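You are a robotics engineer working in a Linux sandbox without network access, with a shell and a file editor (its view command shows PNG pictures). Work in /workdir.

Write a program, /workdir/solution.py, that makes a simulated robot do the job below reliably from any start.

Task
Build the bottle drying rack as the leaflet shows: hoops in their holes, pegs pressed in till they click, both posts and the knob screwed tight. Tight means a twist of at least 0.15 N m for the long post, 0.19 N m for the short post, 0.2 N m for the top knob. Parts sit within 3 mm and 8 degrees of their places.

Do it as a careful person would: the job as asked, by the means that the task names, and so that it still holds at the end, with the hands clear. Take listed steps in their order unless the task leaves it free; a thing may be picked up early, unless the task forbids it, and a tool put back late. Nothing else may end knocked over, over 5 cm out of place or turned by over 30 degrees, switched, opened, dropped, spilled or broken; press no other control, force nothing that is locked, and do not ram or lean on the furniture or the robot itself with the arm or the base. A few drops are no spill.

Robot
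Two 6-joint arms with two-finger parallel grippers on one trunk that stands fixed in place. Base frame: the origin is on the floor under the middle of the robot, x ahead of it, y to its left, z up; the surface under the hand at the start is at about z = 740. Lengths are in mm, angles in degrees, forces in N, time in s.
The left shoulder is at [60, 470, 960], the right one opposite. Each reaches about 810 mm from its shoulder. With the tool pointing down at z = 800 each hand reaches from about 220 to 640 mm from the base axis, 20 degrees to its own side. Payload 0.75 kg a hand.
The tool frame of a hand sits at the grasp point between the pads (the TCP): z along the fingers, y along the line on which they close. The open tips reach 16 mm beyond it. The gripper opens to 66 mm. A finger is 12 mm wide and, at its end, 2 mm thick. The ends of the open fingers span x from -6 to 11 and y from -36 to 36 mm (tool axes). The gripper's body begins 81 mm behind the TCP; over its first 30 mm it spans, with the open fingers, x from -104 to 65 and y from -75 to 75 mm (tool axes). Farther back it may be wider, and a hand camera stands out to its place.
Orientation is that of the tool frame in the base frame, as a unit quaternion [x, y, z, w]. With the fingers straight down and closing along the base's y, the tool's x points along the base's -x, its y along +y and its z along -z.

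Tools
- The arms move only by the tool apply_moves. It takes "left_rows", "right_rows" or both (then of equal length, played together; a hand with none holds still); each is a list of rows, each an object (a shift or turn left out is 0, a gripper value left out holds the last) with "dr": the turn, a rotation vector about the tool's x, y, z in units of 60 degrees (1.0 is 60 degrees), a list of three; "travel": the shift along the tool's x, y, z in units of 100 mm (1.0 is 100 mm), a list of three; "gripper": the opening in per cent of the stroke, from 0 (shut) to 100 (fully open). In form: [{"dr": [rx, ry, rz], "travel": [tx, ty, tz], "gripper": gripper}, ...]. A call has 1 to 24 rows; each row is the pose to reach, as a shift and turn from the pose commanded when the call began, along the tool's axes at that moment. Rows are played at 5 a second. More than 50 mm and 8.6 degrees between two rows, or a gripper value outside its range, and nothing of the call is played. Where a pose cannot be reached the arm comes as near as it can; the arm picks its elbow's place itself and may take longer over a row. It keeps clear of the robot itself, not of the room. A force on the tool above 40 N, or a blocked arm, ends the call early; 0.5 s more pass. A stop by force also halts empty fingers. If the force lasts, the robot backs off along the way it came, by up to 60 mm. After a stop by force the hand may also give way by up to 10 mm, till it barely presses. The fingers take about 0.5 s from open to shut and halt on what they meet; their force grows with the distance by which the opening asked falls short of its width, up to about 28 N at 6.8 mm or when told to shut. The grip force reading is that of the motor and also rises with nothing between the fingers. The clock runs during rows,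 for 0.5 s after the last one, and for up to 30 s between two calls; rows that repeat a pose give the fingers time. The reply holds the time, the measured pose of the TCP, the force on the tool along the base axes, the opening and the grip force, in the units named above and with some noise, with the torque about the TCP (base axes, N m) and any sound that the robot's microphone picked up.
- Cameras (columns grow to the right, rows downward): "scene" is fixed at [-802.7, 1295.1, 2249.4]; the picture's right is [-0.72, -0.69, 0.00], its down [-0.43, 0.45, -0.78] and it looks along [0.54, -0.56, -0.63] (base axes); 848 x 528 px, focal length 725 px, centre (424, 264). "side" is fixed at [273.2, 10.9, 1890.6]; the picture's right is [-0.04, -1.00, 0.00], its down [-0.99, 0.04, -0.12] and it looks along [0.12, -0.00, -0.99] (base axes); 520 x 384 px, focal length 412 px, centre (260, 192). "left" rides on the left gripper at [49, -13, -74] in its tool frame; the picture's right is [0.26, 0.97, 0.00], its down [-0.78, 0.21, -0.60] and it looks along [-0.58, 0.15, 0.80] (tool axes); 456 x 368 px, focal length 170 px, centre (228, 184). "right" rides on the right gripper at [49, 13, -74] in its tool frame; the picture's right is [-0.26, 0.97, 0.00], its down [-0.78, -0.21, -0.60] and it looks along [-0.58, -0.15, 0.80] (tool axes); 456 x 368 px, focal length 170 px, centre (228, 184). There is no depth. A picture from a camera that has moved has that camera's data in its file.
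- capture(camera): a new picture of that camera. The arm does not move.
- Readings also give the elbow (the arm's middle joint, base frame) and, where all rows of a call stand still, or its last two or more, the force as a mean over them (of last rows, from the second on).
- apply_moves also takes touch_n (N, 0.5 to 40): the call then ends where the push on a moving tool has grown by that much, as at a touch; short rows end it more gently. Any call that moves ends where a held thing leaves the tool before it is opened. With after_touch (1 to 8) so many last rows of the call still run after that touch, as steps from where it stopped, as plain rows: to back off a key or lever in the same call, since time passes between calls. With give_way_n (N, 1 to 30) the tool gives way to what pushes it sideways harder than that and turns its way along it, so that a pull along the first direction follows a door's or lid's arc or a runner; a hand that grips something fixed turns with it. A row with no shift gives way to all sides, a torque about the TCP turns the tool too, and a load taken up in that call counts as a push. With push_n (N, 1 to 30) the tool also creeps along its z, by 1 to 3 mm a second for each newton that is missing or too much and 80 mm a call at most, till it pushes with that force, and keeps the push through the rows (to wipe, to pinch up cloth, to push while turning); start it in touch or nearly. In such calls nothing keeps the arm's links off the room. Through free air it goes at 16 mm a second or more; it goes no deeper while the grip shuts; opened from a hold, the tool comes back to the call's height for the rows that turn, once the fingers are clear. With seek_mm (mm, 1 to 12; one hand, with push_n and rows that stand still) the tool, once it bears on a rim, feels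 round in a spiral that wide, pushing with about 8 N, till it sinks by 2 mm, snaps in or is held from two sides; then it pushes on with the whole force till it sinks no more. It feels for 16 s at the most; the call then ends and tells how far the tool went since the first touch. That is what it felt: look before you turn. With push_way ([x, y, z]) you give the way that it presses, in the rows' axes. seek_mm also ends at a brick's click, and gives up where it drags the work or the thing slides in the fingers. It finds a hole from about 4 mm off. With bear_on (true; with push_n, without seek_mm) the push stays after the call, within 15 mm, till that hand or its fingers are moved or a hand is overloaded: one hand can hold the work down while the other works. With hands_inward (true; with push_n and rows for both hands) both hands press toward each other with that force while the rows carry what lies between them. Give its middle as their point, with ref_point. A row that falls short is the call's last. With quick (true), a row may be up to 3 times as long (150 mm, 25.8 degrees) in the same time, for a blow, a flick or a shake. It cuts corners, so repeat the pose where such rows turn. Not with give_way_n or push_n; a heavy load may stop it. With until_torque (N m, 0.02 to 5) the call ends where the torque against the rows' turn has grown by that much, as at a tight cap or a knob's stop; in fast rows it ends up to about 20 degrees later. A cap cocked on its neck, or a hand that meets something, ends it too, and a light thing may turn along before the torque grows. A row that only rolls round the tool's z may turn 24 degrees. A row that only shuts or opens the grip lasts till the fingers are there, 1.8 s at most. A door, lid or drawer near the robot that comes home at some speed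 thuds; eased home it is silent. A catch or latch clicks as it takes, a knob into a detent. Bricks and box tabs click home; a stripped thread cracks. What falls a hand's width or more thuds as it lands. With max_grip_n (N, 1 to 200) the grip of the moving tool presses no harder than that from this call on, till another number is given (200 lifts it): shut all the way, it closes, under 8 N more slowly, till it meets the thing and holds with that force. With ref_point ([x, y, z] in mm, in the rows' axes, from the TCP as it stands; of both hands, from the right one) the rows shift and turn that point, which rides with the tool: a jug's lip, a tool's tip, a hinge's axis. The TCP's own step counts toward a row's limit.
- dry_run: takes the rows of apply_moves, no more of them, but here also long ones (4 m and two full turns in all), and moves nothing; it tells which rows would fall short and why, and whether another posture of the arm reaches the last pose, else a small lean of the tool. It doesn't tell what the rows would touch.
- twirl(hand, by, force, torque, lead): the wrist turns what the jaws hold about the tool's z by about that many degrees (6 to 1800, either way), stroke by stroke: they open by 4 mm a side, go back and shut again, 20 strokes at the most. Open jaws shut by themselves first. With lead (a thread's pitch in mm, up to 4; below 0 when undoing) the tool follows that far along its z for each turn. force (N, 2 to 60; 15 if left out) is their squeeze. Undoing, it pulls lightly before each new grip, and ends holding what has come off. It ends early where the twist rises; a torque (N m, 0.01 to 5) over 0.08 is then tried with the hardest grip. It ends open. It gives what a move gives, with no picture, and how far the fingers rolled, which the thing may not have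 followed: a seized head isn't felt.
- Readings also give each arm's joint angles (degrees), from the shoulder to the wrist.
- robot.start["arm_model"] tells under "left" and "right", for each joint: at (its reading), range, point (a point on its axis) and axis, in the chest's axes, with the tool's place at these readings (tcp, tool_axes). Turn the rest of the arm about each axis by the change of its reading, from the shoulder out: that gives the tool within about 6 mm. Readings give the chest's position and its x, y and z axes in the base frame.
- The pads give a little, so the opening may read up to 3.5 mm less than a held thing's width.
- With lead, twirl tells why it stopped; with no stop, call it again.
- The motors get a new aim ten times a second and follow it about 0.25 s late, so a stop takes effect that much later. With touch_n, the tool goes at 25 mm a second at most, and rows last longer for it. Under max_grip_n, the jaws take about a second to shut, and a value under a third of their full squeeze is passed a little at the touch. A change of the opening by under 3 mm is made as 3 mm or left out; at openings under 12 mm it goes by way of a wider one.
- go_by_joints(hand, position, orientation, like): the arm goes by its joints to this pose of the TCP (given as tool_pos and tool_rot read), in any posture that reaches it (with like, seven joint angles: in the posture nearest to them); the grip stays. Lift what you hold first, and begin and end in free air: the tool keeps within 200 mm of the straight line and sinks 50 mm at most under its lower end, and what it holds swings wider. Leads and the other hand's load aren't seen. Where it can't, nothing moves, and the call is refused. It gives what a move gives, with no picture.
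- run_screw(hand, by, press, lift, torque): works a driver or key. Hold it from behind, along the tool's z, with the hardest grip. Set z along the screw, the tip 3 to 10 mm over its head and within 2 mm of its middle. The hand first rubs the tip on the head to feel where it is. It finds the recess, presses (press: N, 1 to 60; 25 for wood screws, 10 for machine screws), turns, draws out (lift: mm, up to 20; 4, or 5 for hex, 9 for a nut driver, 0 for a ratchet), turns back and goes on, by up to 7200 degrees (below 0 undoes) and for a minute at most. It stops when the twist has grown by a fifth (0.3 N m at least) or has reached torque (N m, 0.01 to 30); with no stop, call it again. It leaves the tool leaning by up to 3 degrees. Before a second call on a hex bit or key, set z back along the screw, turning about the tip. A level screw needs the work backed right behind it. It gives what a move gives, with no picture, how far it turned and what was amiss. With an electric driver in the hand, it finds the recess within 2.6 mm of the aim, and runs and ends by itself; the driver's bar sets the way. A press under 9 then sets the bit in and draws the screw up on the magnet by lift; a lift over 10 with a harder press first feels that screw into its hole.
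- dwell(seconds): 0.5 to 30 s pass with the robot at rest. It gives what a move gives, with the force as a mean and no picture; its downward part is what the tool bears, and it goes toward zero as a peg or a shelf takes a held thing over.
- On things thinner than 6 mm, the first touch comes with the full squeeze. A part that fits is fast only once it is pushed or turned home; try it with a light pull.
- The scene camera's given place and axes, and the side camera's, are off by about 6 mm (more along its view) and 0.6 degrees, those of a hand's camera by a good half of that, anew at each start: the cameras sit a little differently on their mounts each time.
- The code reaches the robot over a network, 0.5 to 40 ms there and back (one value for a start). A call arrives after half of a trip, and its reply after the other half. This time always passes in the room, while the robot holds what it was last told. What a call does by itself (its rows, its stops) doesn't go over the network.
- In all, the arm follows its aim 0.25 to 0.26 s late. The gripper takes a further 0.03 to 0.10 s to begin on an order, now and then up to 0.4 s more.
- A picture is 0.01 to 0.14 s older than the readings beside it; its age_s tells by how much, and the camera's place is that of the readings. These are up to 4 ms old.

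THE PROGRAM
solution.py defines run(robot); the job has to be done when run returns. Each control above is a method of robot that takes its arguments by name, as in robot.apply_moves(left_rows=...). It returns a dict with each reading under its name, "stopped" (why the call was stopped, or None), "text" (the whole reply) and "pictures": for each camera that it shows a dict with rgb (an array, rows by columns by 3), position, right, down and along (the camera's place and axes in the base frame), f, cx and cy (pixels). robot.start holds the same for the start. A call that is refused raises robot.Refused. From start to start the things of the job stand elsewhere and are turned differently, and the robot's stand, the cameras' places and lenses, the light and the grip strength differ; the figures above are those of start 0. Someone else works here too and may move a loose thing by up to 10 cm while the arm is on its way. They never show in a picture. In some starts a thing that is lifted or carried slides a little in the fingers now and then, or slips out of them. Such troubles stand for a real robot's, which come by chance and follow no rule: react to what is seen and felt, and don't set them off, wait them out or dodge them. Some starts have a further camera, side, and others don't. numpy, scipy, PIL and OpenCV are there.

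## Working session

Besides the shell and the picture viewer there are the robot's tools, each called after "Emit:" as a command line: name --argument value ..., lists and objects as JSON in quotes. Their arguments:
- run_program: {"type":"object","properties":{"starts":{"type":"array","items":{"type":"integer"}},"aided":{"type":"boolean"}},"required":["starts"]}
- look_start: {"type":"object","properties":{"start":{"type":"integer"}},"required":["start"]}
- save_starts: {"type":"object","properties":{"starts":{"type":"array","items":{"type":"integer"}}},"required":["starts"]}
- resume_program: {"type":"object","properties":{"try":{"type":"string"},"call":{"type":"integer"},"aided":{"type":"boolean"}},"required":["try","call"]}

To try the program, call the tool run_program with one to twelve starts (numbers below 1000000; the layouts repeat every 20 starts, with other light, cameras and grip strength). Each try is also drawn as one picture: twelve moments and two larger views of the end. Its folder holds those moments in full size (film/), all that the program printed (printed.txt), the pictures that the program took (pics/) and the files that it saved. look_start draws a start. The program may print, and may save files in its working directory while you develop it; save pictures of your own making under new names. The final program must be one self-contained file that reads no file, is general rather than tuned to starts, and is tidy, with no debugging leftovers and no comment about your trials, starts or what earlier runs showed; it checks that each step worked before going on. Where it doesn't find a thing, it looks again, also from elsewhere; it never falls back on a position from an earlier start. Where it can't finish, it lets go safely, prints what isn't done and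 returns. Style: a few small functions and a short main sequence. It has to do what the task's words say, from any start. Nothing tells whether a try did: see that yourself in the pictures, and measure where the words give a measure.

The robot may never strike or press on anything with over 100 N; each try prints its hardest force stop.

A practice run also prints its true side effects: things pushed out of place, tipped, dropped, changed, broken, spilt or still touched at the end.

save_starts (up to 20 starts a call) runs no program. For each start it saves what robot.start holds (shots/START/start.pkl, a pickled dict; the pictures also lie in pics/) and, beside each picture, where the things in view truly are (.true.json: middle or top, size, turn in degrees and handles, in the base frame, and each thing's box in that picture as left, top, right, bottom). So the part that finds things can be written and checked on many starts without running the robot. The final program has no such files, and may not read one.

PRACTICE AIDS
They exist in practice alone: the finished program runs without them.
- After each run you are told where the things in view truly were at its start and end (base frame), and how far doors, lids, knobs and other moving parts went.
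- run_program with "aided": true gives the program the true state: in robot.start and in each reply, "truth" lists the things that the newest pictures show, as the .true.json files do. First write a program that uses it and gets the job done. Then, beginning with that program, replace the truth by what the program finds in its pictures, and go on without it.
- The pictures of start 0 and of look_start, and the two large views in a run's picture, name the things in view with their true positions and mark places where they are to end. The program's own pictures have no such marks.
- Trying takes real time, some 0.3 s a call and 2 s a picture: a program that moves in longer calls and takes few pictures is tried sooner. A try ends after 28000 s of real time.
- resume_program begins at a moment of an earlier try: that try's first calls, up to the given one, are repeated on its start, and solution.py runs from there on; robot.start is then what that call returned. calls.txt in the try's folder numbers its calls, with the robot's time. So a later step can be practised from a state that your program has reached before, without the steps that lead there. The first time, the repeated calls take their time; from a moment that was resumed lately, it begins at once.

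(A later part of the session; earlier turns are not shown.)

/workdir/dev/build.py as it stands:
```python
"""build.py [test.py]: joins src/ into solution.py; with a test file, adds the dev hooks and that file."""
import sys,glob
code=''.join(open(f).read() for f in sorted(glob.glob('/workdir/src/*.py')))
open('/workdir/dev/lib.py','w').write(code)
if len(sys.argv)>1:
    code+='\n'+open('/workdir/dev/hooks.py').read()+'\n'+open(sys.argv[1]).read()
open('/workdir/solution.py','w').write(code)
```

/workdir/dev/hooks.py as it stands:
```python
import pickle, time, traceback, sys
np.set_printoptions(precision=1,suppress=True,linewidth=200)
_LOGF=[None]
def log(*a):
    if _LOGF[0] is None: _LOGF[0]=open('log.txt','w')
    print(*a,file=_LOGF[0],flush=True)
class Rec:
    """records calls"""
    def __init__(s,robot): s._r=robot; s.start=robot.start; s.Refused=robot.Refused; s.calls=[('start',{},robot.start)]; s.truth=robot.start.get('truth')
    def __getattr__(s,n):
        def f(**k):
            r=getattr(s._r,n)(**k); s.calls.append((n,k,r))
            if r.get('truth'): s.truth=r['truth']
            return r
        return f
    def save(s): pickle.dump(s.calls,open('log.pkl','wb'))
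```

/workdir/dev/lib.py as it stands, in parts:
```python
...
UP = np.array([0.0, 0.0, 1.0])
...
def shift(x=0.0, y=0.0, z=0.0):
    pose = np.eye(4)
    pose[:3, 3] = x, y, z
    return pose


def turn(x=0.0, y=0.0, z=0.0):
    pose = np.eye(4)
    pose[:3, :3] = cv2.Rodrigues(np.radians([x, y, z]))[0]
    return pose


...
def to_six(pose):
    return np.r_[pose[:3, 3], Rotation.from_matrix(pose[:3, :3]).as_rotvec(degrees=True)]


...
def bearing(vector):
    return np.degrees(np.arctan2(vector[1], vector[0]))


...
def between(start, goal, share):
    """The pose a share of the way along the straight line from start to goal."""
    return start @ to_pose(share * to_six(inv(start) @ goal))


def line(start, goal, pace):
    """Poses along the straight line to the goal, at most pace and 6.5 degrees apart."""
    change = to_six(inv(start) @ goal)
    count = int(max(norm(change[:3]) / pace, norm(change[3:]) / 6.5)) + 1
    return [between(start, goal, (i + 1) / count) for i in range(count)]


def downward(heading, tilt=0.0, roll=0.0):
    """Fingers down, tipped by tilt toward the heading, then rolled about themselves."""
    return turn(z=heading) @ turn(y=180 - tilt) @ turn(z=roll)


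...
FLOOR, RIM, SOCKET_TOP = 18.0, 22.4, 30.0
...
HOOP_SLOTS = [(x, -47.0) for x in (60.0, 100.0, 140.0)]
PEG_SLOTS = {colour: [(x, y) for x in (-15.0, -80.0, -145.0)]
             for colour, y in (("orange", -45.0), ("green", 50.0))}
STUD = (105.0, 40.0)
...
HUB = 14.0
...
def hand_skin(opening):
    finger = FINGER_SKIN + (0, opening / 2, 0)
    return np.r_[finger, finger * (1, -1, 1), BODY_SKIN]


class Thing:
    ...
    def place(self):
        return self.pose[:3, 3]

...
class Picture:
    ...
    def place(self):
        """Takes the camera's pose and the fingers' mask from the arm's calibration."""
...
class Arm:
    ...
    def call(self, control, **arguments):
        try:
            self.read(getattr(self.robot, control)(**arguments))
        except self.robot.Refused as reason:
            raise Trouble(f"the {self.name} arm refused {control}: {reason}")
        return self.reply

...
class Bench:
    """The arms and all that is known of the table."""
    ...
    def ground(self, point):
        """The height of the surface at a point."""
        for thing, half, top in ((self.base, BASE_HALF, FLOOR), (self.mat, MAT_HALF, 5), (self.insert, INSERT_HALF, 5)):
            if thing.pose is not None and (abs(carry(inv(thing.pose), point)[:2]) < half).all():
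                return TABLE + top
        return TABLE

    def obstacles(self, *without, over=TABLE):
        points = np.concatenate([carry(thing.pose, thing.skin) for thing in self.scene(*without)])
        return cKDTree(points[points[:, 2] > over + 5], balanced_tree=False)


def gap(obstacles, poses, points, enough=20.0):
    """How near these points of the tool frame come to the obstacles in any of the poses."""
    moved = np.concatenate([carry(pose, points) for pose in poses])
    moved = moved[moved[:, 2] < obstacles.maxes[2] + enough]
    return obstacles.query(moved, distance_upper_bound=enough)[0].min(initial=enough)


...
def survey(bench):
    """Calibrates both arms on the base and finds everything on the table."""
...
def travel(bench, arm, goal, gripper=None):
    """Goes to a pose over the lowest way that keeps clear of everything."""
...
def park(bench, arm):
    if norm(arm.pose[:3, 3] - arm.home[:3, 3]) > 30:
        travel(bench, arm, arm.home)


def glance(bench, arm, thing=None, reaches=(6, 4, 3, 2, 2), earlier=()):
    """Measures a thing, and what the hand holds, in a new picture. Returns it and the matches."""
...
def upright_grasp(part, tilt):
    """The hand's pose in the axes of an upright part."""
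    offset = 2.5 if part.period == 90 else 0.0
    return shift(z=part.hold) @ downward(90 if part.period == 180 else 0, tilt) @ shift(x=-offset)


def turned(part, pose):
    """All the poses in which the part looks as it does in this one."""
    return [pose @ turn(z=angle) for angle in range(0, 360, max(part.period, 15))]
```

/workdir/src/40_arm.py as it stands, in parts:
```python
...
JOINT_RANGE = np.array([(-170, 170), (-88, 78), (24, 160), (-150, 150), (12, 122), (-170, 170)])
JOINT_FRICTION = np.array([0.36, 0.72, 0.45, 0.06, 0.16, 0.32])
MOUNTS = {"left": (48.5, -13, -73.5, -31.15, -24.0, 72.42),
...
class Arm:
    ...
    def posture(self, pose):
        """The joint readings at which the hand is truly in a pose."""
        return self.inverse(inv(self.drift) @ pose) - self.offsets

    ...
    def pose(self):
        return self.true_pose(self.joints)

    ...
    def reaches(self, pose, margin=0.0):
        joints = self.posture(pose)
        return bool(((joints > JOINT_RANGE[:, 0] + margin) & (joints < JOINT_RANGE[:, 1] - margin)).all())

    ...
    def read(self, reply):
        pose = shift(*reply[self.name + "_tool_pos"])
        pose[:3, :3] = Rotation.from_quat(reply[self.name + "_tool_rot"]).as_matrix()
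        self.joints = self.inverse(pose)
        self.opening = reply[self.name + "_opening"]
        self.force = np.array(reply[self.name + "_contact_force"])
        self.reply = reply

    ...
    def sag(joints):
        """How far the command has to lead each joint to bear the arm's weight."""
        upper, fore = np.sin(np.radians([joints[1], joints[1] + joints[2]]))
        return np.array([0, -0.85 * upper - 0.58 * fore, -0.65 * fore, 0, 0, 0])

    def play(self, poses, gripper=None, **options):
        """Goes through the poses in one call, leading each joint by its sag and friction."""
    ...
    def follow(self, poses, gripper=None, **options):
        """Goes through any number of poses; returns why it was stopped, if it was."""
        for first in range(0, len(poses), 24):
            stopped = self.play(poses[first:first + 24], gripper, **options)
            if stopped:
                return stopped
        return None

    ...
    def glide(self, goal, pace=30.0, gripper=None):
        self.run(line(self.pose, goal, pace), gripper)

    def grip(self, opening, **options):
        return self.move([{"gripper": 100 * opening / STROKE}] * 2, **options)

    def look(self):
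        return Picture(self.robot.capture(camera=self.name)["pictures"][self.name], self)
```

```bash
cd /workdir && sort -s -k1,1 runs/009*/log.txt
```

```text
0 [1.9 0.8 0.2 1.4 1.3 1.1] then down [ 1.6  0.2 -8.2]
0 [0.9 0.5 0.8 1.1 2.1 1.4] then down [ 0.1 -0.2 -7.6]
0 [1.2 1.2 1.2 1.3 1.4 1.1] then down [ 0.   0.2 -7.5]
0 [0.9 0.3 0.6 0.1 0.9 2.6] then down [ 0.7  0.7 -9.9]
0 [1.3 1.4 0.8 2.2 1.4 1.6] then down [ 1.2  0.1 -7.6]
0 [1.1 0.9 1.1 2.8 0.7 1.7] then down [-0.5  0.4 -9. ]
0 [0.7 2.2 2.  2.1 0.5 0.4] then down [-0.3  0.7 -5.6]
0 [1.8 0.8 1.1 0.6 0.7 0.6] then down [-1.9  0.9 -9.1]
0 [1.1 0.8 0.4 0.9 1.5 0.9] then down [-1.1 -0.3 -8.1]
0 [0.8 0.5 0.5 2.3 2.1 0.5] then down [ -0.1  -0.6 -10.7]
1 [2.3 1.3 0.8 2.  0.9 1.3] then down [-0.1  1.2 -8.8]
1 [1.7 0.6 0.3 0.4 0.4 0.9] then down [-0.7  0.3 -9.6]
1 [0.8 0.8 1.  1.  1.4 1.4] then down [ 1.3 -0.1 -9. ]
1 [1.7 0.9 0.1 0.2 1.  0.7] then down [-0.  -0.1 -9.1]
1 [1.  0.4 0.5 1.3 1.2 1.6] then down [ 0.7 -0.1 -4.8]
1 [2.1 1.9 0.9 0.4 0.4 0.6] then down [ 2.4 -1.5 -3.7]
1 [1.3 0.3 0.6 0.6 0.7 0.3] then down [-0.3  0.  -8.4]
1 [1.8 1.  0.9 1.  0.5 0.4] then down [ 0.5 -0.1 -9.3]
1 [2.6 1.1 1.3 1.2 2.  1.6] then down [ 3.2 -1.7 -4.5]
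1 [1.8 1.9 0.5 0.3 0.4 0.5] then down [ 0.7  0.1 -7.5]
2 [0.7 0.6 1.6 0.8 0.7 0.6] then down [-0.1 -0.2 -5.7]
2 [0.4 0.5 0.5 0.7 1.8 1.6] then down [-1.4  0.5 -6.2]
2 [0.6 0.5 0.5 0.2 0.9 1.1] then down [-1.2 -0.9 -9.2]
2 [1.  1.3 0.5 0.7 0.7 1.2] then down [ 1.3 -0.4 -5.9]
2 [2.6 0.7 0.5 0.9 1.1 1.2] then down [ 1.2 -0.3 -6.1]
2 [2.  1.5 2.1 2.  0.7 0.5] then down [ 3.1  0.2 -4.8]
2 [0.8 1.1 0.7 0.7 0.9 1.4] then down [ 0.1 -1.5 -6.8]
2 [0.5 0.6 0.6 1.4 0.9 0.9] then down [ 0.3 -0.3 -8.9]
2 [0.7 0.7 0.7 0.9 1.  1.2] then down [ 1.8 -1.  -6.5]
2 [1.5 1.4 1.1 1.  2.2 1.4] then down [ 1.6 -0.8 -6.6]
```

```bash
cd /workdir
python3 - <<'E'
import re
p='/workdir/src/40_arm.py'; s=open(p).read()
s=s.replace('JOINT_FRICTION = np.array([0.36, 0.72, 0.45, 0.06, 0.16, 0.32])','JOINT_FRICTION = np.array([0.36, 0.72, 0.47, 0.1, 0.12, 0.38])')
s=s.replace('''        upper, fore = np.sin(np.radians([joints[1], joints[1] + joints[2]]))
        return np.array([0, -0.85 * upper - 0.58 * fore, -0.65 * fore, 0, 0, 0])''','''        upper, fore, hand = np.sin(np.radians(np.cumsum(joints[[1, 2, 4]])))
        return -np.array([0, 1.1 * upper + 0.5 * fore, 0.55 * fore + 0.2 * hand, 0, 0.4 * hand, 0])''')
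s=s.replace('''    def grip(self, opening''','''    def settle(self, goal, within=1.5, pace=8.0):
        """Goes to a pose, and corrects it while it is missed by too much."""
        self.glide(goal, pace)
        for _ in range(3):
            if norm((self.pose - goal)[:3, 3] * (1, 1, 0.6)) > within:
                self.play([goal] * 2)

    def grip(self, opening''')
open(p,'w').write(s)
E
cat > dev/t_m2.py <<'E'
np.set_printoptions(precision=1)
def st(a,tag,extra=''):
    r=a.reply; n=a.name; txt=[l for l in r['text'].split('\n') if not l.startswith(('left','right','chest','t:'))]
    log(tag,'t',r['t'],'p',a.pose[:3,3],'F',a.force,'T',r[n+'_torque'],'open',a.opening,r['stopped'] or '',txt or '',extra)
def tr(robot,name):
    return [(t['centre'],t['yaw'],t['tilt']) for t in robot.truth if t['name']==name]
def best_pose(B,arm,part,pose,grasp,*without):
    obs=B.obstacles(part,*without,over=B.ground(pose[:3,3])); c=[]
    for p in turned(part,pose):
        h=p@grasp
        if arm.reaches(h,5) and arm.reaches(h@shift(z=-40),3): c.append((gap(obs,[h],hand_skin(part.width+14),12)-abs(arm.posture(h)[5])/40-abs(arm.posture(h)[3])/20,p))
    return max(c,key=lambda c:c[0])[1] if c else None
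def pick(B,arm,part,grasp):
    part.pose=best_pose(B,arm,part,part.pose,grasp)
    travel(B,arm,part.pose@grasp@shift(z=-70),gripper=min(66,part.width+24))
    p0=part.place.copy(); pic,m=glance(B,arm,part); log(' g1',m,part.place-p0)
    arm.glide(part.pose@grasp@shift(z=-32),pace=10)
    p0=part.place.copy(); pic,m=glance(B,arm,part,earlier=[pic]); log(' g2',m,part.place-p0,part.place)
    arm.settle(part.pose@grasp); st(arm,' at',to_six(inv(part.pose@grasp)@arm.pose))
    arm.grip(0); st(arm,' shut',to_six(inv(part.pose@grasp)@arm.pose))
    arm.held,arm.grasp=part,inv(part.pose)@arm.pose
    arm.glide(shift(z=30)@arm.pose,pace=6); g=arm.grasp
    pic,m=glance(B,arm); log(' inhand',m,to_six(inv(g)@arm.grasp),to_six(inv(grasp)@arm.grasp)); arm.grasp=g
def over(B,arm,part,seat,depth):
    seat=inv(B.base.pose)@best_pose(B,arm,part,B.base.pose@seat,arm.grasp)
    hand=lambda h:B.base.pose@shift(z=h)@seat@arm.grasp
    travel(B,arm,hand(depth+25)); g=arm.grasp
    for h in (depth+25,depth+8):
        if h<depth+25: arm.glide(hand(h),pace=4)
        arm.grasp=g
        b=B.base.place.copy(); pic,m=glance(B,arm,B.base); log(' over',m,B.base.place-b,to_six(inv(g)@arm.grasp),'err',to_six(inv(B.base.pose@seat)@part.pose))
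    return seat,hand
def err(B,arm,seat): return to_six(inv(B.base.pose@seat)@arm.pose@inv(arm.grasp))
def release(B,arm,part,seat):
    arm.grip(part.width+14); arm.held=None; part.seat=seat
    arm.glide(arm.pose@shift(z=-45),pace=10); arm.look()
def down(a): return (a.pose[:3,:3].T@-UP).tolist()
def handle(B,arm,at,opening,yaw,tilt=0):
    """grip the base at a point"""
    g=shift(*at,FLOOR+19)@downward(yaw,tilt)
    travel(B,arm,B.base.pose@g@shift(z=-50),gripper=opening); pic,m=glance(B,arm,B.base); log('base',m,xyw(B.base.pose))
    arm.settle(B.base.pose@g); arm.grip(0); st(arm,'grip'); return inv(B.base.pose)@arm.pose
def xyw(p): return np.r_[p[:3,3],bearing(p[:,0])]
def drag(B,robot,arm,g,move):
    goal=shift(*move[:2])@B.base.pose@turn(z=move[2]); p0=B.base.pose
    ps=[p@g for p in line(p0,goal,6)]; ps=ps if not move[2] else [between(p0,goal,s)@g for s in np.linspace(0,1,16)[1:]]
    s=arm.follow(ps+ps[-1:]); st(arm,'drag %s'%(move,)); B.base.pose=arm.pose@inv(g); e=xyw(B.base.pose); B.base.pose=shift(*e[:2],740)@turn(z=e[3])
    pic,m=glance(B,arm,B.base,(12,10,8,5,3,2)); log('  by hand',e,'seen',m,xyw(B.base.pose),'goal',xyw(goal),tr(robot,'rack base')); return inv(B.base.pose)@arm.pose
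E
cat > dev/t_e2.py <<'E'
def run(robot):
    robot=Rec(robot); B=Bench(robot); a=B.right
    try:
        survey(B)
        for at,op,yaw in (((80,-72),66,90),((60,-22),40,135),(STUD,30,135)):
            g=handle(B,a,at,op,yaw)
            for move in ((30,-30,0),(0,0,15),(0,0,-15),(-30,30,0)): g=drag(B,robot,a,g,move)
            a.grip(op); a.glide(shift(z=50)@a.pose,10)
    finally: robot.save()
E
cat dev/t_m2.py dev/t_e2.py > dev/t.py; python3 dev/build.py dev/t.py
```

```text
(no output)
```

Emit:
run_program --starts '[4]' --aided true

```text
start 4: the program ran to its end; ended at 163 s after 90 calls; force stops 0; side effects: none; picture: runs/010_start4/film.png
truly, at the start (base frame, mm): rack base middle [382.0, 36.0, 755.0], turned -93.0 degrees; lid hoop middle [293.0, 451.0, 783.0], turned -88.0 degrees; lid hoop middle [295.0, 381.0, 783.0], turned -88.0 degrees; lid hoop middle [297.0, 311.0, 783.0], turned -88.0 degrees; yellow crown middle [335.0, -275.0, 761.0], turned -90.0 degrees; blue crown middle [355.0, -385.0, 761.0], turned -90.0 degrees; long green peg middle [458.0, 455.0, 817.0], turned -88.0 degrees; long green peg middle [460.0, 385.0, 817.0], turned -88.0 degrees; long green peg middle [461.0, 315.0, 817.0], turned -88.0 degrees; short orange peg middle [388.0, 453.0, 789.0], turned -88.0 degrees; short orange peg middle [390.0, 383.0, 789.0], turned -88.0 degrees; short orange peg middle [391.0, 313.0, 789.0], turned -88.0 degrees; long post middle [475.0, -245.0, 804.0], turned -90.0 degrees; short post middle [595.0, -287.0, 753.0], turned 132.0 degrees; top knob middle [361.0, -499.0, 756.0], turned 97.0 degrees; peg insert middle [365.0, 383.0, 749.0], turned -88.0 degrees
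truly, at the end (base frame, mm): rack base middle [408.0, 5.0, 755.0], turned -84.0 degrees; lid hoop middle [293.0, 451.0, 783.0], turned -88.0 degrees; lid hoop middle [295.0, 381.0, 783.0], turned -88.0 degrees; lid hoop middle [297.0, 311.0, 783.0], turned -88.0 degrees; yellow crown middle [334.0, -278.0, 761.0], turned -90.0 degrees; blue crown middle [355.0, -388.0, 761.0], turned -89.0 degrees; long green peg middle [458.0, 455.0, 817.0], turned -88.0 degrees; long green peg middle [460.0, 385.0, 817.0], turned -88.0 degrees; long green peg middle [461.0, 315.0, 817.0], turned -88.0 degrees; short orange peg middle [388.0, 453.0, 789.0], turned -88.0 degrees; short orange peg middle [390.0, 383.0, 789.0], turned -88.0 degrees; short orange peg middle [391.0, 313.0, 789.0], turned -88.0 degrees; long post middle [474.0, -247.0, 804.0], turned -89.0 degrees; short post middle [595.0, -287.0, 753.0], turned 132.0 degrees; top knob middle [361.0, -499.0, 756.0], turned 97.0 degrees; tree insert middle [390.0, -322.0, 744.0], turned -90.0 degrees
```

```bash
cd /workdir && cut -c1-200 runs/010*/log.txt | sed 's/\(0\.[0-9][0-9]\)[0-9]*/\1/g'
```

```text
base {rack base: (0.74, 324)} [383.1  35.6 740.  -93. ]
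grip t 102.8 p [307.9 -41.3 775.9] F [-0.6  0.5 -0.6] T [0.26, 0.13, 0.1] open 57.8   
drag (30, -30, 0) t 105.2 p [325.7 -62.3 775.3] F [-0.9  6.3 -0.2] T [-0.04, -0.05, 0.34] open 57.8   
  by hand [397.9  17.5 739.5 -90.9] seen {rack base: (0.48, 293)} [401.8  16.5 739.8 -90.9] goal [413.1   5.6 740.  -93. ] [([396.0, 17.0, 755.0], -91.0, 0)]
drag (0, 0, 15) t 109.0 p [362.9 -89.9 776.5] F [-2.5 -2.8  4.4] T [-0.39, 0.0, -0.41] open 57.8   
  by hand [420.1   3.2 740.2 -78.5] seen {rack base: (0.46, 295)} [422.5   0.8 739.9 -81.3] goal [401.8  16.5 739.8 -75.9] [([417.0, 1.0, 755.0], -80.0, 0)]
drag (0, 0, -15) t 112.8 p [350.8 -80.  775.4] F [ -1.8 -10.    4.1] T [0.11, 0.0, 0.39] open 57.3   
  by hand [431.1  -7.2 738.8 -95.5] seen {rack base: (0.35, 318)} [418.1   4.9 739.8 -86.7] goal [422.5   0.8 739.9 -96.3] [([410.0, 6.0, 755.0], -85.0, 0)]
drag (-30, 30, 0) t 115.2 p [323.1 -52.3 775.7] F [ 0.8 -7.   1.8] T [0.23, -0.12, -0.29] open 57.4   
  by hand [393.7  29.6 739.  -89.2] seen {rack base: (0.53, 315)} [392.8  29.5 739.8 -88.3] goal [388.1  34.9 739.8 -86.7] [([388.0, 30.0, 756.0], -88.0, 0)]
base {rack base: (0.86, 357)} [389.2  30.6 739.8 -88.4]
grip t 125.9 p [369.9 -28.8 777.9] F [-0.5  0.6  4.2] T [-0.05, 0.09, 0.08] open 17.7   
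drag (30, -30, 0) t 128.2 p [382.4 -42.4 777.5] F [-2.4  7.   1.2] T [-0.09, -0.18, 0.0] open 17.8   
  by hand [399.   18.4 740.3 -86. ] seen {rack base: (0.77, 357)} [400.1  17.9 740.1 -86.4] goal [419.2   0.6 739.8 -88.4] [([398.0, 18.0, 755.0], -86.0, 0)]
drag (0, 0, 15) t 132.1 p [395.8 -46.4 777.5] F [-8.9 -1.   6.5] T [-0.28, -0.04, 0.0] open 17.2   
  by hand [396.3  16.1 739.5 -71. ] seen {rack base: (0.04, 357)} [395.3  14.9 740.  -70. ] goal [400.1  17.9 740.1 -71.4] [([408.0, 13.0, 755.0], -84.0, 0)]
drag (0, 0, -15) t 135.9 p [394.1 -50.4 778. ] F [ 4.   7.8 -1.8] T [0.04, -0.08, 0.16] open 17.7   
  by hand [410.9   9.1 740.9 -85.6] seen {rack base: (0.76, 351)} [409.6  11.  740.2 -84.3] goal [395.3  14.9 740.  -85. ] [([408.0, 11.0, 755.0], -84.0, 0)]
drag (-30, 30, 0) t 138.3 p [393.6 -47.5 777.2] F [  0.2 -12.5   7. ] T [0.03, 0.07, 0.02] open 17.7   
  by hand [413.2  11.8 738.5 -88. ] seen {rack base: (0.73, 350)} [409.1  13.3 740.2 -84.4] goal [379.6  41.  740.2 -84.3] [([407.0, 13.0, 755.0], -84.0, 0)]
base {rack base: (0.74, 234)} [404.1  15.8 740.2 -85.7]
grip t 147.7 p [451.6 -85.8 775.9] F [2.2 0.6 6.3] T [-0.04, 0.2, 0.05] open 9.0   
drag (30, -30, 0) t 150.0 p [466.  -98.3 775.8] F [-8.2 -0.7  2. ] T [-0.07, -0.28, -0.01] open 9.0   
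  by hand [414.4   2.1 742.2 -83.5] seen {rack base: (0.67, 221)} [415.7   2.1 740.2 -84.4] goal [434.1 -14.2 740.2 -85.7] [([414.0, 2.0, 755.0], -84.0, 0)]
drag (0, 0, 15) t 153.8 p [499.5 -93.7 775.4] F [-9.9 -5.2  3. ] T [0.0, -0.1, -0.12] open 9.2   
  by hand [426.1  -9.  739.4 -70.3] seen {rack base: (0.69, 220)} [437.1  -0.4 740.2 -77.5] goal [415.7   2.1 740.2 -69.4] [([436.0, 0.0, 755.0], -77.0, 0)]
drag (0, 0, -15) t 157.7 p [ 482.1 -109.5  775.5] F [ 7.7  7.7 -1.2] T [0.01, 0.06, 0.15] open 9.0   
  by hand [446.9  -2.9 740.2 -92.7] seen {rack base: (0.05, 222)} [447.8  -2.9 740.  -93.2] goal [437.1  -0.4 740.2 -92.5] [([426.0, -11.0, 755.0], -82.0, 0)]
drag (-30, 30, 0) t 160.1 p [461.6 -94.8 775.9] F [ 3.1 -0.8 -2. ] T [0.03, 0.04, 0.04] open 9.0   
  by hand [430.5  12.2 738.5 -94.9] seen {rack base: (0.05, 221)} [431.2  14.7 740.  -95.4] goal [417.8  27.1 740.  -93.2] [([409.0, 5.0, 755.0], -83.0, 0)]
```

```bash
cd /workdir
cat > dev/t_e3.py <<'E'
def run(robot):
    robot=Rec(robot); B=Bench(robot); a=B.right
    try:
        survey(B); z=FLOOR
        for part,depth in ((B.posts[0],13),(B.crowns[0],24),(B.knob,24)):
            log(part)
            pick(B,a,part,upright_grasp(part,0))
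            seat,hand=over(B,a,part,shift(*STUD,z),depth)
            a.settle(hand(depth+3),pace=3); st(a,' above',err(B,a,seat))
            if part.period==90:
                for h in (21,18,12,6,0,-4):
                    s=a.follow(line(a.pose,hand(h),2)+[hand(h)]); st(a,' down %d'%h,err(B,a,seat))
                release(B,a,part,seat); z+=HUB
            else:
                for h in range(depth-2,depth-24,-3):
                    s=a.follow(line(a.pose,hand(h),2)+[hand(h)]); st(a,' down %d'%h,err(B,a,seat))
                    if a.force[2]>6: break
                a.look(); log(tr(robot,part.name))
                for k in range(8):
                    a.call('twirl',hand='right',by=360,force=20,torque=0.24,lead=3); st(a,' twirl',err(B,a,seat)); a.look(); log(tr(robot,part.name))
                    if 'twist' in a.reply['text'] or 'tight' in a.reply['text']: break
                release(B,a,part,seat); z+=95
            log(tr(robot,part.name),tr(robot,'rack base'))
    finally: robot.save()
E
cat dev/t_m2.py dev/t_e3.py > dev/t.py; python3 dev/build.py dev/t.py
```

```text
(no output)
```

Emit:
run_program --starts '[4]' --aided true

```text
start 4: the program ran to its end; ended at 646 s after 141 calls; force stops 0; side effects: none; picture: runs/011_start4/film.png
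truly, at the start (base frame, mm): rack base middle [382.0, 36.0, 755.0], turned -93.0 degrees; lid hoop middle [293.0, 451.0, 783.0], turned -88.0 degrees; lid hoop middle [295.0, 381.0, 783.0], turned -88.0 degrees; lid hoop middle [297.0, 311.0, 783.0], turned -88.0 degrees; yellow crown middle [335.0, -275.0, 761.0], turned -90.0 degrees; blue crown middle [355.0, -385.0, 761.0], turned -90.0 degrees; long green peg middle [458.0, 455.0, 817.0], turned -88.0 degrees; long green peg middle [460.0, 385.0, 817.0], turned -88.0 degrees; long green peg middle [461.0, 315.0, 817.0], turned -88.0 degrees; short orange peg middle [388.0, 453.0, 789.0], turned -88.0 degrees; short orange peg middle [390.0, 383.0, 789.0], turned -88.0 degrees; short orange peg middle [391.0, 313.0, 789.0], turned -88.0 degrees; long post middle [475.0, -245.0, 804.0], turned -90.0 degrees; short post middle [595.0, -287.0, 753.0], turned 132.0 degrees; top knob middle [361.0, -499.0, 756.0], turned 97.0 degrees; peg insert middle [365.0, 383.0, 749.0], turned -88.0 degrees
truly, at the end (base frame, mm): rack base middle [381.0, 33.0, 755.0], turned -93.0 degrees; lid hoop middle [293.0, 451.0, 783.0], turned -88.0 degrees; lid hoop middle [295.0, 381.0, 783.0], turned -88.0 degrees; lid hoop middle [297.0, 311.0, 783.0], turned -88.0 degrees; yellow crown middle [414.0, -74.0, 868.0], turned -7.0 degrees; blue crown middle [355.0, -385.0, 761.0], turned -90.0 degrees; long green peg middle [458.0, 455.0, 817.0], turned -88.0 degrees; long green peg middle [460.0, 385.0, 817.0], turned -88.0 degrees; long green peg middle [461.0, 315.0, 817.0], turned -88.0 degrees; short orange peg middle [388.0, 453.0, 789.0], turned -88.0 degrees; short orange peg middle [390.0, 383.0, 789.0], turned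 -88.0 degrees; short orange peg middle [391.0, 313.0, 789.0], turned -88.0 degrees; long post middle [414.0, -75.0, 817.0], turned -62.0 degrees; short post middle [595.0, -287.0, 753.0], turned 132.0 degrees; top knob middle [414.0, -74.0, 882.0], turned -158.0 degrees; peg insert middle [365.0, 383.0, 749.0], turned -88.0 degrees
```

```bash
cd /workdir && cut -c1-330 runs/011*/log.txt | sed 's/\(0\.[0-9][0-9]\)[0-9]*/\1/g; s/  */ /g'
```

```text
long post
 g1 {long post: (0.91, 75)} [-0.7 -0.1 0.1]
 g2 {long post: (0.85, 173)} [-0.1 -0.1 -0.1] [ 476.1 -244.5 745.7]
 at t 99.6 p [ 476.9 -243.3 833.8] F [0.6 0.4 0.7] T [0.01, 0.06, -0.04] open 49.9 [-1.3 0.4 0.9 -0. -0.1 -0.1]
 shut t 100.7 p [ 476.6 -243.7 832.9] F [-0.1 -2. 2.1] T [0.05, -0.09, 0.03] open 24.4 [-0.8 0.2 1.8 -0. 0. -0.1]
 inhand {long post: (0.80, 107)} [-0.5 -0.4 0.7 -0.1 0.1 0. ] [-1.3 -0.2 2.5 -0.1 0.1 -0.1]
 over {rack base: (0.90, 248), long post: (0.73, 106)} [-0.5 -0.1 -0. ] [ 0.4 -0. -0.2 0. -0.3 -0. ] err [ 5.3 0.2 41.6 0.1 -0.2 0.5]
 over {rack base: (0.86, 272), long post: (0.69, 106)} [ 0. 0.4 -0. ] [ 0.5 -0. -0.3 -0. -0.4 -0. ] err [-2.1 -0.2 17.9 -0.1 0.6 -0. ]
 above t 109.6 p [416.1 -69.7 860.1] F [ 4. 5.4 -1.4] T [-0.06, 0.01, 0.07] open 24.4 [-0.3 0.5 14.5 -0.1 -0. -0.1]
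 down 11 t 110.8 p [416.3 -70. 857.1] F [-1.6 -1.7 0.3] T [-0.03, 0.02, -0.02] open 24.4 [-0.7 0.3 11.5 -0. 0.1 0. ]
 down 8 t 111.9 p [416.6 -70.6 852.5] F [1.6 0.9 0.9] T [-0.03, -0.01, 0.02] open 24.4 [-0.7 -0.3 6.9 -0. -0.1 0. ]
 down 5 t 113.0 p [416.8 -70.3 850.4] F [-3.3 -4.3 0.4] T [0.1, -0.1, -0.01] open 24.4 [-0.8 -0. 4.8 0.1 0.2 -0. ]
 down 2 t 114.2 p [416.8 -70.3 850.4] F [-1. -2.1 7.3] T [0.03, 0.12, 0.04] open 24.4 [-0.8 -0. 4.8 0.1 0.2 -0. ]
[([416.0, -72.0, 823.0], -64.0, 0)]
 twirl t 176.1 p [417.5 -70. 847.4] F [-0.5 -0.9 0.6] T [0.03, -0.03, -0.03] open 38.9 ['fingers rolled: 360.0', 'strokes: 9'] [ -0.3 0.4 1.8 -0.6 0.7 -146. ]
[([416.0, -73.0, 821.0], -62.0, 0)]
 twirl t 208.2 p [418.1 -71.2 844.7] F [-1.2 -0.8 1. ] T [0.0, 0.04, 0.04] open 58.6 ['fingers rolled: 360.0', 'strokes: 3'] [ -0.6 -0.5 -0.9 -0.1 0.8 -145.3]
[([417.0, -73.0, 819.0], -59.0, 0)]
 twirl t 268.2 p [415.9 -73.3 841.1] F [0.6 1.2 0.2] T [0.01, -0.01, 0.05] open 39.0 ['fingers rolled: 360.0', 'strokes: 7'] [ -5.1 -0.4 -4.5 -0.6 1. -82.4]
[([415.0, -73.0, 817.0], -52.0, 0)]
 twirl t 281.2 p [416. -75. 841.] F [-0.3 -0.6 -0.8] T [0.01, -0.04, -0.05] open 39.0 the twist at the wrist rose to the torque asked for ['fingers rolled: 16.0', 'strokes: 2', 'stopped: the twist at the wrist rose to the torque asked for'] [ -6.5 -1.6 -4.7 -1.2 0.8 -107.6]
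[([414.0, -74.0, 817.0], -62.0, 0)]
[([414.0, -74.0, 817.0], -62.0, 0)] [([381.0, 33.0, 755.0], -93.0, 0)]
yellow crown
 g1 {yellow crown: (0.96, 210)} [-0.7 0.3 0.8]
 g2 {yellow crown: (0.96, 469)} [-0.2 -0. 0.2] [ 336. -274.2 746.5]
 at t 291.3 p [ 338.4 -273.9 765.8] F [-0.6 0. 0.7] T [-0.01, 0.01, -0.01] open 55.0 [ 0.1 0.3 -0.8 -0.2 -0. -0.2]
 shut t 292.5 p [ 338.6 -273.8 765.4] F [-0.2 0.6 4.2] T [-0.08, 0.08, -0.01] open 30.8 [-0.1 0.4 -0.4 -0.2 -0. -0.2]
 inhand {yellow crown: (0.82, 233)} [ 0.1 -0.3 -0.4 0.7 0. 0.2] [ 0.1 0.1 -0.9 0.5 0. -0. ]
 over {rack base: (0.89, 235), yellow crown: (0.84, 233)} [-1. -2.5 -0.1] [ 0.1 -0.2 -0.5 0.8 0.2 0.2] err [ 2.4 -0.5 50. 0.5 -0. 1. ]
 over {rack base: (0.86, 269), yellow crown: (0.82, 233)} [ 0.2 -0.2 -0. ] [ 0.1 -0.2 -0.5 0.7 0.2 0.2] err [-0. 0. 30.4 0. 0. 0.2]
 above t 302.1 p [415.5 -70.9 899.8] F [0.7 0.9 1.8] T [-0.02, 0.05, 0.02] open 30.8 [-0.1 -0.7 27.4 -0.1 0. -0.6]
 down 21 t 303.6 p [414.7 -70.7 893.2] F [0.1 0.4 0.7] T [-0.05, -0.01, -0.05] open 30.8 [ 0. 0.1 20.8 -0.1 0.1 -0.2]
 down 18 t 304.8 p [414.4 -70.8 888.9] F [1.1 0.4 1.2] T [-0.06, 0.01, 0.0] open 30.8 [-0. 0.4 16.5 -0.1 -0.1 0.4]
 down 12 t 306.1 p [413.9 -70.9 883.4] F [ 0.9 -0.5 0.9] T [-0.04, 0.0, 0.07] open 30.8 [-0.3 1. 11. 0.2 0.2 0.1]
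 down 6 t 307.4 p [414.8 -71.3 876. ] F [0.4 2. 1. ] T [-0.04, 0.06, 0.0] open 30.8 [-0.7 0. 3.7 0. 0.2 -0. ]
 down 0 t 308.6 p [414.4 -71.4 872.8] F [ 0. -0.9 3.6] T [-0.05, 0.07, 0.03] open 30.8 [-0.8 0.5 0.4 0.2 0.2 -0.1]
 down -4 t 309.9 p [415.3 -70.3 872.2] F [ 0.8 -0.4 11.3] T [-0.19, 0.22, -0.04] open 30.8 [ 0.5 -0.4 -0.2 0.1 -0.2 -0. ]
[([414.0, -73.0, 868.0], -4.0, 0)] [([381.0, 33.0, 755.0], -93.0, 0)]
top knob
 g1 {top knob: (0.76, 52)} [-0.6 0.1 0.3]
 g2 {top knob: (0.67, 119)} [-0.4 0.2 0.9] [ 363. -499. 742.1]
 at t 322.7 p [ 361.8 -499.5 765.7] F [0. 0.5 0.4] T [-0.02, 0.05, -0.04] open 54.8 [ 1.2 -0.6 0.3 -0.2 0.2 -0.5]
 shut t 324.3 p [ 361.3 -500. 765.3] F [1.1 0.1 2. ] T [0.0, 0.03, -0.05] open 30.8 [ 1.8 -1. 0.7 -0.2 0.2 -0.4]
 inhand {top knob: (0.49, 53)} [-2.5 0.4 1.8 -0.1 -0.2 0. ] [-0.7 -0.5 2.6 -0.3 -0. -0.4]
 over {rack base: (0.86, 232), top knob: (0.46, 52)} [-0.7 0.2 -0. ] [-1.8 0.5 1.2 -0.2 0.5 -0. ] err [-1.7 3.6 53.7 -0.3 -0.4 0.4]
 over {rack base: (0.88, 258), top knob: (0.48, 52)} [ 0.1 -0.2 0. ] [-0.8 0.4 -0.1 -0.1 -0.5 -0. ] err [ 0.2 0.4 27. 0.3 1.4 0.1]
 above t 335.5 p [414.3 -74.2 917.7] F [ 3.5 4.3 -1.1] T [0.0, -0.03, -0.06] open 30.8 [ 0.2 0.3 27.4 -0.2 -0.4 0.2]
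 down 22 t 336.8 p [415.5 -76.5 913.9] F [-2.3 -3.2 0. ] T [-0.03, 0.04, 0.03] open 30.8 [-2.3 -0.9 23.6 0.2 0.3 -0.2]
 down 19 t 338.2 p [415.9 -74.7 907.8] F [2.3 0.5 0.8] T [-0.05, 0.0, -0.02] open 30.8 [-0.3 -1.3 17.6 -0.2 -0.2 -0.2]
 down 16 t 339.3 p [413.4 -74.4 907.4] F [-0.6 -2.4 -0.1] T [0.02, -0.07, -0.05] open 30.8 [-0.3 1.4 17.1 0.2 0. 0.2]
 down 13 t 340.6 p [412.7 -74.4 903.6] F [1.3 1. 1.2] T [-0.06, 0.06, 0.01] open 30.8 [-0.4 2. 13.3 0.1 0.2 0.1]
 down 10 t 341.8 p [414.4 -74.7 899.4] F [-2.2 -1.8 0.3] T [-0.01, 0.02, -0.04] open 30.8 [-0.5 0.3 9.1 0.1 0. -0. ]
 down 7 t 342.9 p [414.6 -74.3 895.1] F [-0.7 0.2 1.1] T [0.05, -0.03, 0.04] open 30.8 [-0.1 0.1 4.9 0.2 0.1 -0.2]
 down 4 t 343.8 p [414.8 -74.1 893.3] F [ 2.6 3.8 -0.2] T [-0.03, 0.02, -0.02] open 30.8 [ 0.2 -0.1 3.1 -0. -0.1 0.3]
 down 1 t 345.0 p [415.1 -74.1 890.8] F [-0.6 -0.2 6.4] T [-0.11, 0.11, 0.02] open 30.8 [ 0.2 -0.3 0.6 0. -0.1 -0. ]
[([414.0, -75.0, 882.0], -178.0, 0)]
 twirl t 370.3 p [414.3 -71.6 893.4] F [-2.7 -3.3 -1.1] T [0.0, -0.04, 0.07] open 65.5 ['fingers rolled: 360.0', 'strokes: 3'] [ 0.6 -0.2 3.2 -0.2 1.6 -179.9]
[([413.0, -74.0, 882.0], -173.0, 0)]
 twirl t 417.8 p [415.3 -77.4 900.1] F [ 0.9 1.1 -0.3] T [0.06, 0.03, 0.06] open 65.7 ['fingers rolled: 360.0', 'strokes: 3'] [ -5.3 -1.5 9.9 0.4 -1.2 171.8]
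[([414.0, -74.0, 882.0], -172.0, 0)]
 twirl t 460.9 p [415.2 -73.1 895.6] F [ 0. -1.9 0. ] T [-0.02, 0.02, 0.05] open 48.0 ['fingers rolled: 360.0', 'strokes: 5'] [ -1. -1. 5.4 0.5 -1. 164.7]
[([415.0, -74.0, 882.0], -168.0, 0)]
 twirl t 498.2 p [414.2 -73.4 898.5] F [-1.6 -0.7 -1.2] T [0.07, -0.01, -0.01] open 48.0 ['fingers rolled: 360.0', 'strokes: 4'] [ 0.5 0.6 8.3 0.5 1.3 -14.1]
[([414.0, -75.0, 882.0], -167.0, 0)]
 twirl t 545.6 p [414.8 -70.5 891.2] F [-2.6 -2.8 0.5] T [0.05, -0.06, 0.08] open 66.0 ['fingers rolled: 360.0', 'strokes: 4'] [ 3.3 0.2 1. 0.5 1.4 -13.4]
[([414.0, -74.0, 882.0], -166.0, 0)]
 twirl t 587.3 p [416.6 -72.5 895.2] F [-0.8 0.9 -0.2] T [0.03, 0.02, 0.05] open 66.0 ['fingers rolled: 360.0', 'strokes: 4'] [ 1.5 -1.9 4.9 0.1 1.2 -12.7]
[([415.0, -74.0, 882.0], -162.0, 0)]
 twirl t 616.0 p [414.4 -73.2 894.7] F [-1.4 -1.4 -0.4] T [0.0, -0.04, 0.04] open 47.5 ['fingers rolled: 360.0', 'strokes: 4'] [ -0.8 -0.8 4.5 -1. 1.9 -139.5]
[([414.0, -74.0, 882.0], -161.0, 0)]
 twirl t 643.5 p [415.3 -72.9 899.8] F [ 1.1 -0.1 0.8] T [0.02, 0.0, 0.01] open 47.7 ['fingers rolled: 360.0', 'strokes: 3'] [ -0.4 -1.6 9.6 -0.7 2. -138.2]
[([414.0, -74.0, 882.0], -158.0, 0)]
[([414.0, -74.0, 882.0], -158.0, 0)] [([381.0, 33.0, 755.0], -93.0, 0)]
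```

```bash
cd /workdir
cat > dev/t_e4.py <<'E'
def roll(a,ang,step,down=0,**k):
    n=int(np.ceil(abs(ang)/step)); 
    return a.move([{'dr':[0,0,ang*(i+1)/n/60],'travel':[0,0,down*(i+1)/n/100]} for i in range(n)],**k)
def run(robot):
    robot=Rec(robot); B=Bench(robot); a=B.right
    try:
        survey(B); part=B.posts[0]; depth=13
        pick(B,a,part,upright_grasp(part,0))
        seat,hand=over(B,a,part,shift(*STUD,FLOOR),depth)
        a.settle(hand(depth+3),pace=3)
        a.follow(line(a.pose,hand(2),2)+[hand(2)]); st(a,' down',err(B,a,seat))
        for k in range(4):
            q=a.joints[5]; ang=min(150-q,300) if k<3 else 1060-tot
            tot=(tot if k else 0)+ang
            roll(a,ang,23,2,until_torque=.1); st(a,'fwd %d'%ang,err(B,a,seat)); a.look(); log(tr(robot,part.name),a.joints[5])
            if k<3:
                a.grip(35); roll(a,-300,23); st(a,'back',err(B,a,seat)); a.grip(0); st(a,'shut',err(B,a,seat))
        a.grip(35); roll(a,-120-a.joints[5],23); a.grip(0); c=a.joints[5]
        for k in range(24):
            roll(a,4,4); c+=4; a.call('dwell',seconds=.5); r=a.reply; a.look(); log(k,'lag %.1f'%(c-a.joints[5]),'Tz',r['right_torque'][2],tr(robot,part.name)[0][1],r['right_gripper_force'],[l for l in r['text'].split('\n') if 'heard' in l])
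        release(B,a,part,seat); park(B,a); a=B.left
        for part,slot,off,tilt in ((B.hoops[0],HOOP_SLOTS[0],3,0),(B.pegs['orange'][0],PEG_SLOTS['orange'][1],2,0),(B.pegs['orange'][1],PEG_SLOTS['orange'][2],4,25),(B.pegs['green'][0],PEG_SLOTS['green'][1],4,35)):
            log(part,off,tilt)
            pick(B,a,part,upright_grasp(part,tilt))
            seat,hand=over(B,a,part,shift(*slot,FLOOR),12)
            a.settle(shift(off*.7,off*.7)@hand(15),1,3); st(a,' above',err(B,a,seat))
            a.move([{}]*4,push_n=15 if 'peg' in part.name else 5,push_way=down(a),seek_mm=5); st(a,' seek',err(B,a,seat))
            release(B,a,part,seat); log([(t['centre'],t['tilt']) for t in robot.truth if part.name in t['name'] and t['centre'][1]<220])
    finally: robot.save()
E
cat dev/t_m2.py dev/t_e4.py > dev/t.py; python3 dev/build.py dev/t.py
```

```text
(no output)
```

Emit:
run_program --starts '[4]' --aided true

```text
start 4: the program ran to its end; ended at 347 s after 234 calls; force stops 0; side effects: none; picture: runs/012_start4/film.png
truly, at the start (base frame, mm): rack base middle [382.0, 36.0, 755.0], turned -93.0 degrees; lid hoop middle [293.0, 451.0, 783.0], turned -88.0 degrees; lid hoop middle [295.0, 381.0, 783.0], turned -88.0 degrees; lid hoop middle [297.0, 311.0, 783.0], turned -88.0 degrees; yellow crown middle [335.0, -275.0, 761.0], turned -90.0 degrees; blue crown middle [355.0, -385.0, 761.0], turned -90.0 degrees; long green peg middle [458.0, 455.0, 817.0], turned -88.0 degrees; long green peg middle [460.0, 385.0, 817.0], turned -88.0 degrees; long green peg middle [461.0, 315.0, 817.0], turned -88.0 degrees; short orange peg middle [388.0, 453.0, 789.0], turned -88.0 degrees; short orange peg middle [390.0, 383.0, 789.0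], turned -88.0 degrees; short orange peg middle [391.0, 313.0, 789.0], turned -88.0 degrees; long post middle [475.0, -245.0, 804.0], turned -90.0 degrees; short post middle [595.0, -287.0, 753.0], turned 132.0 degrees; top knob middle [361.0, -499.0, 756.0], turned 97.0 degrees; peg insert middle [365.0, 383.0, 749.0], turned -88.0 degrees
truly, at the end (base frame, mm): rack base middle [381.0, 32.0, 755.0], turned -94.0 degrees; lid hoop middle [294.0, 450.0, 783.0], turned -88.0 degrees; lid hoop middle [295.0, 380.0, 783.0], turned -88.0 degrees; lid hoop middle [331.0, -25.0, 795.0], turned -93.0 degrees; yellow crown middle [335.0, -275.0, 761.0], turned -90.0 degrees; blue crown middle [355.0, -385.0, 761.0], turned -90.0 degrees; long green peg middle [458.0, 455.0, 817.0], turned -88.0 degrees; long green peg middle [460.0, 385.0, 817.0], turned -88.0 degrees; long green peg middle [380.0, 147.0, 775.0], turned -127.0 degrees; short orange peg middle [388.0, 453.0, 789.0], turned -88.0 degrees; short orange peg middle [209.0, 255.0, 746.0], turned -78.0 degrees; short orange peg middle [373.0, 88.0, 769.0], turned -130.0 degrees; long post middle [415.0, -75.0, 817.0], turned -63.0 degrees; short post middle [595.0, -287.0, 753.0], turned 132.0 degrees; top knob middle [361.0, -499.0, 756.0], turned 97.0 degrees; peg insert middle [365.0, 382.0, 749.0], turned -88.0 degrees
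```

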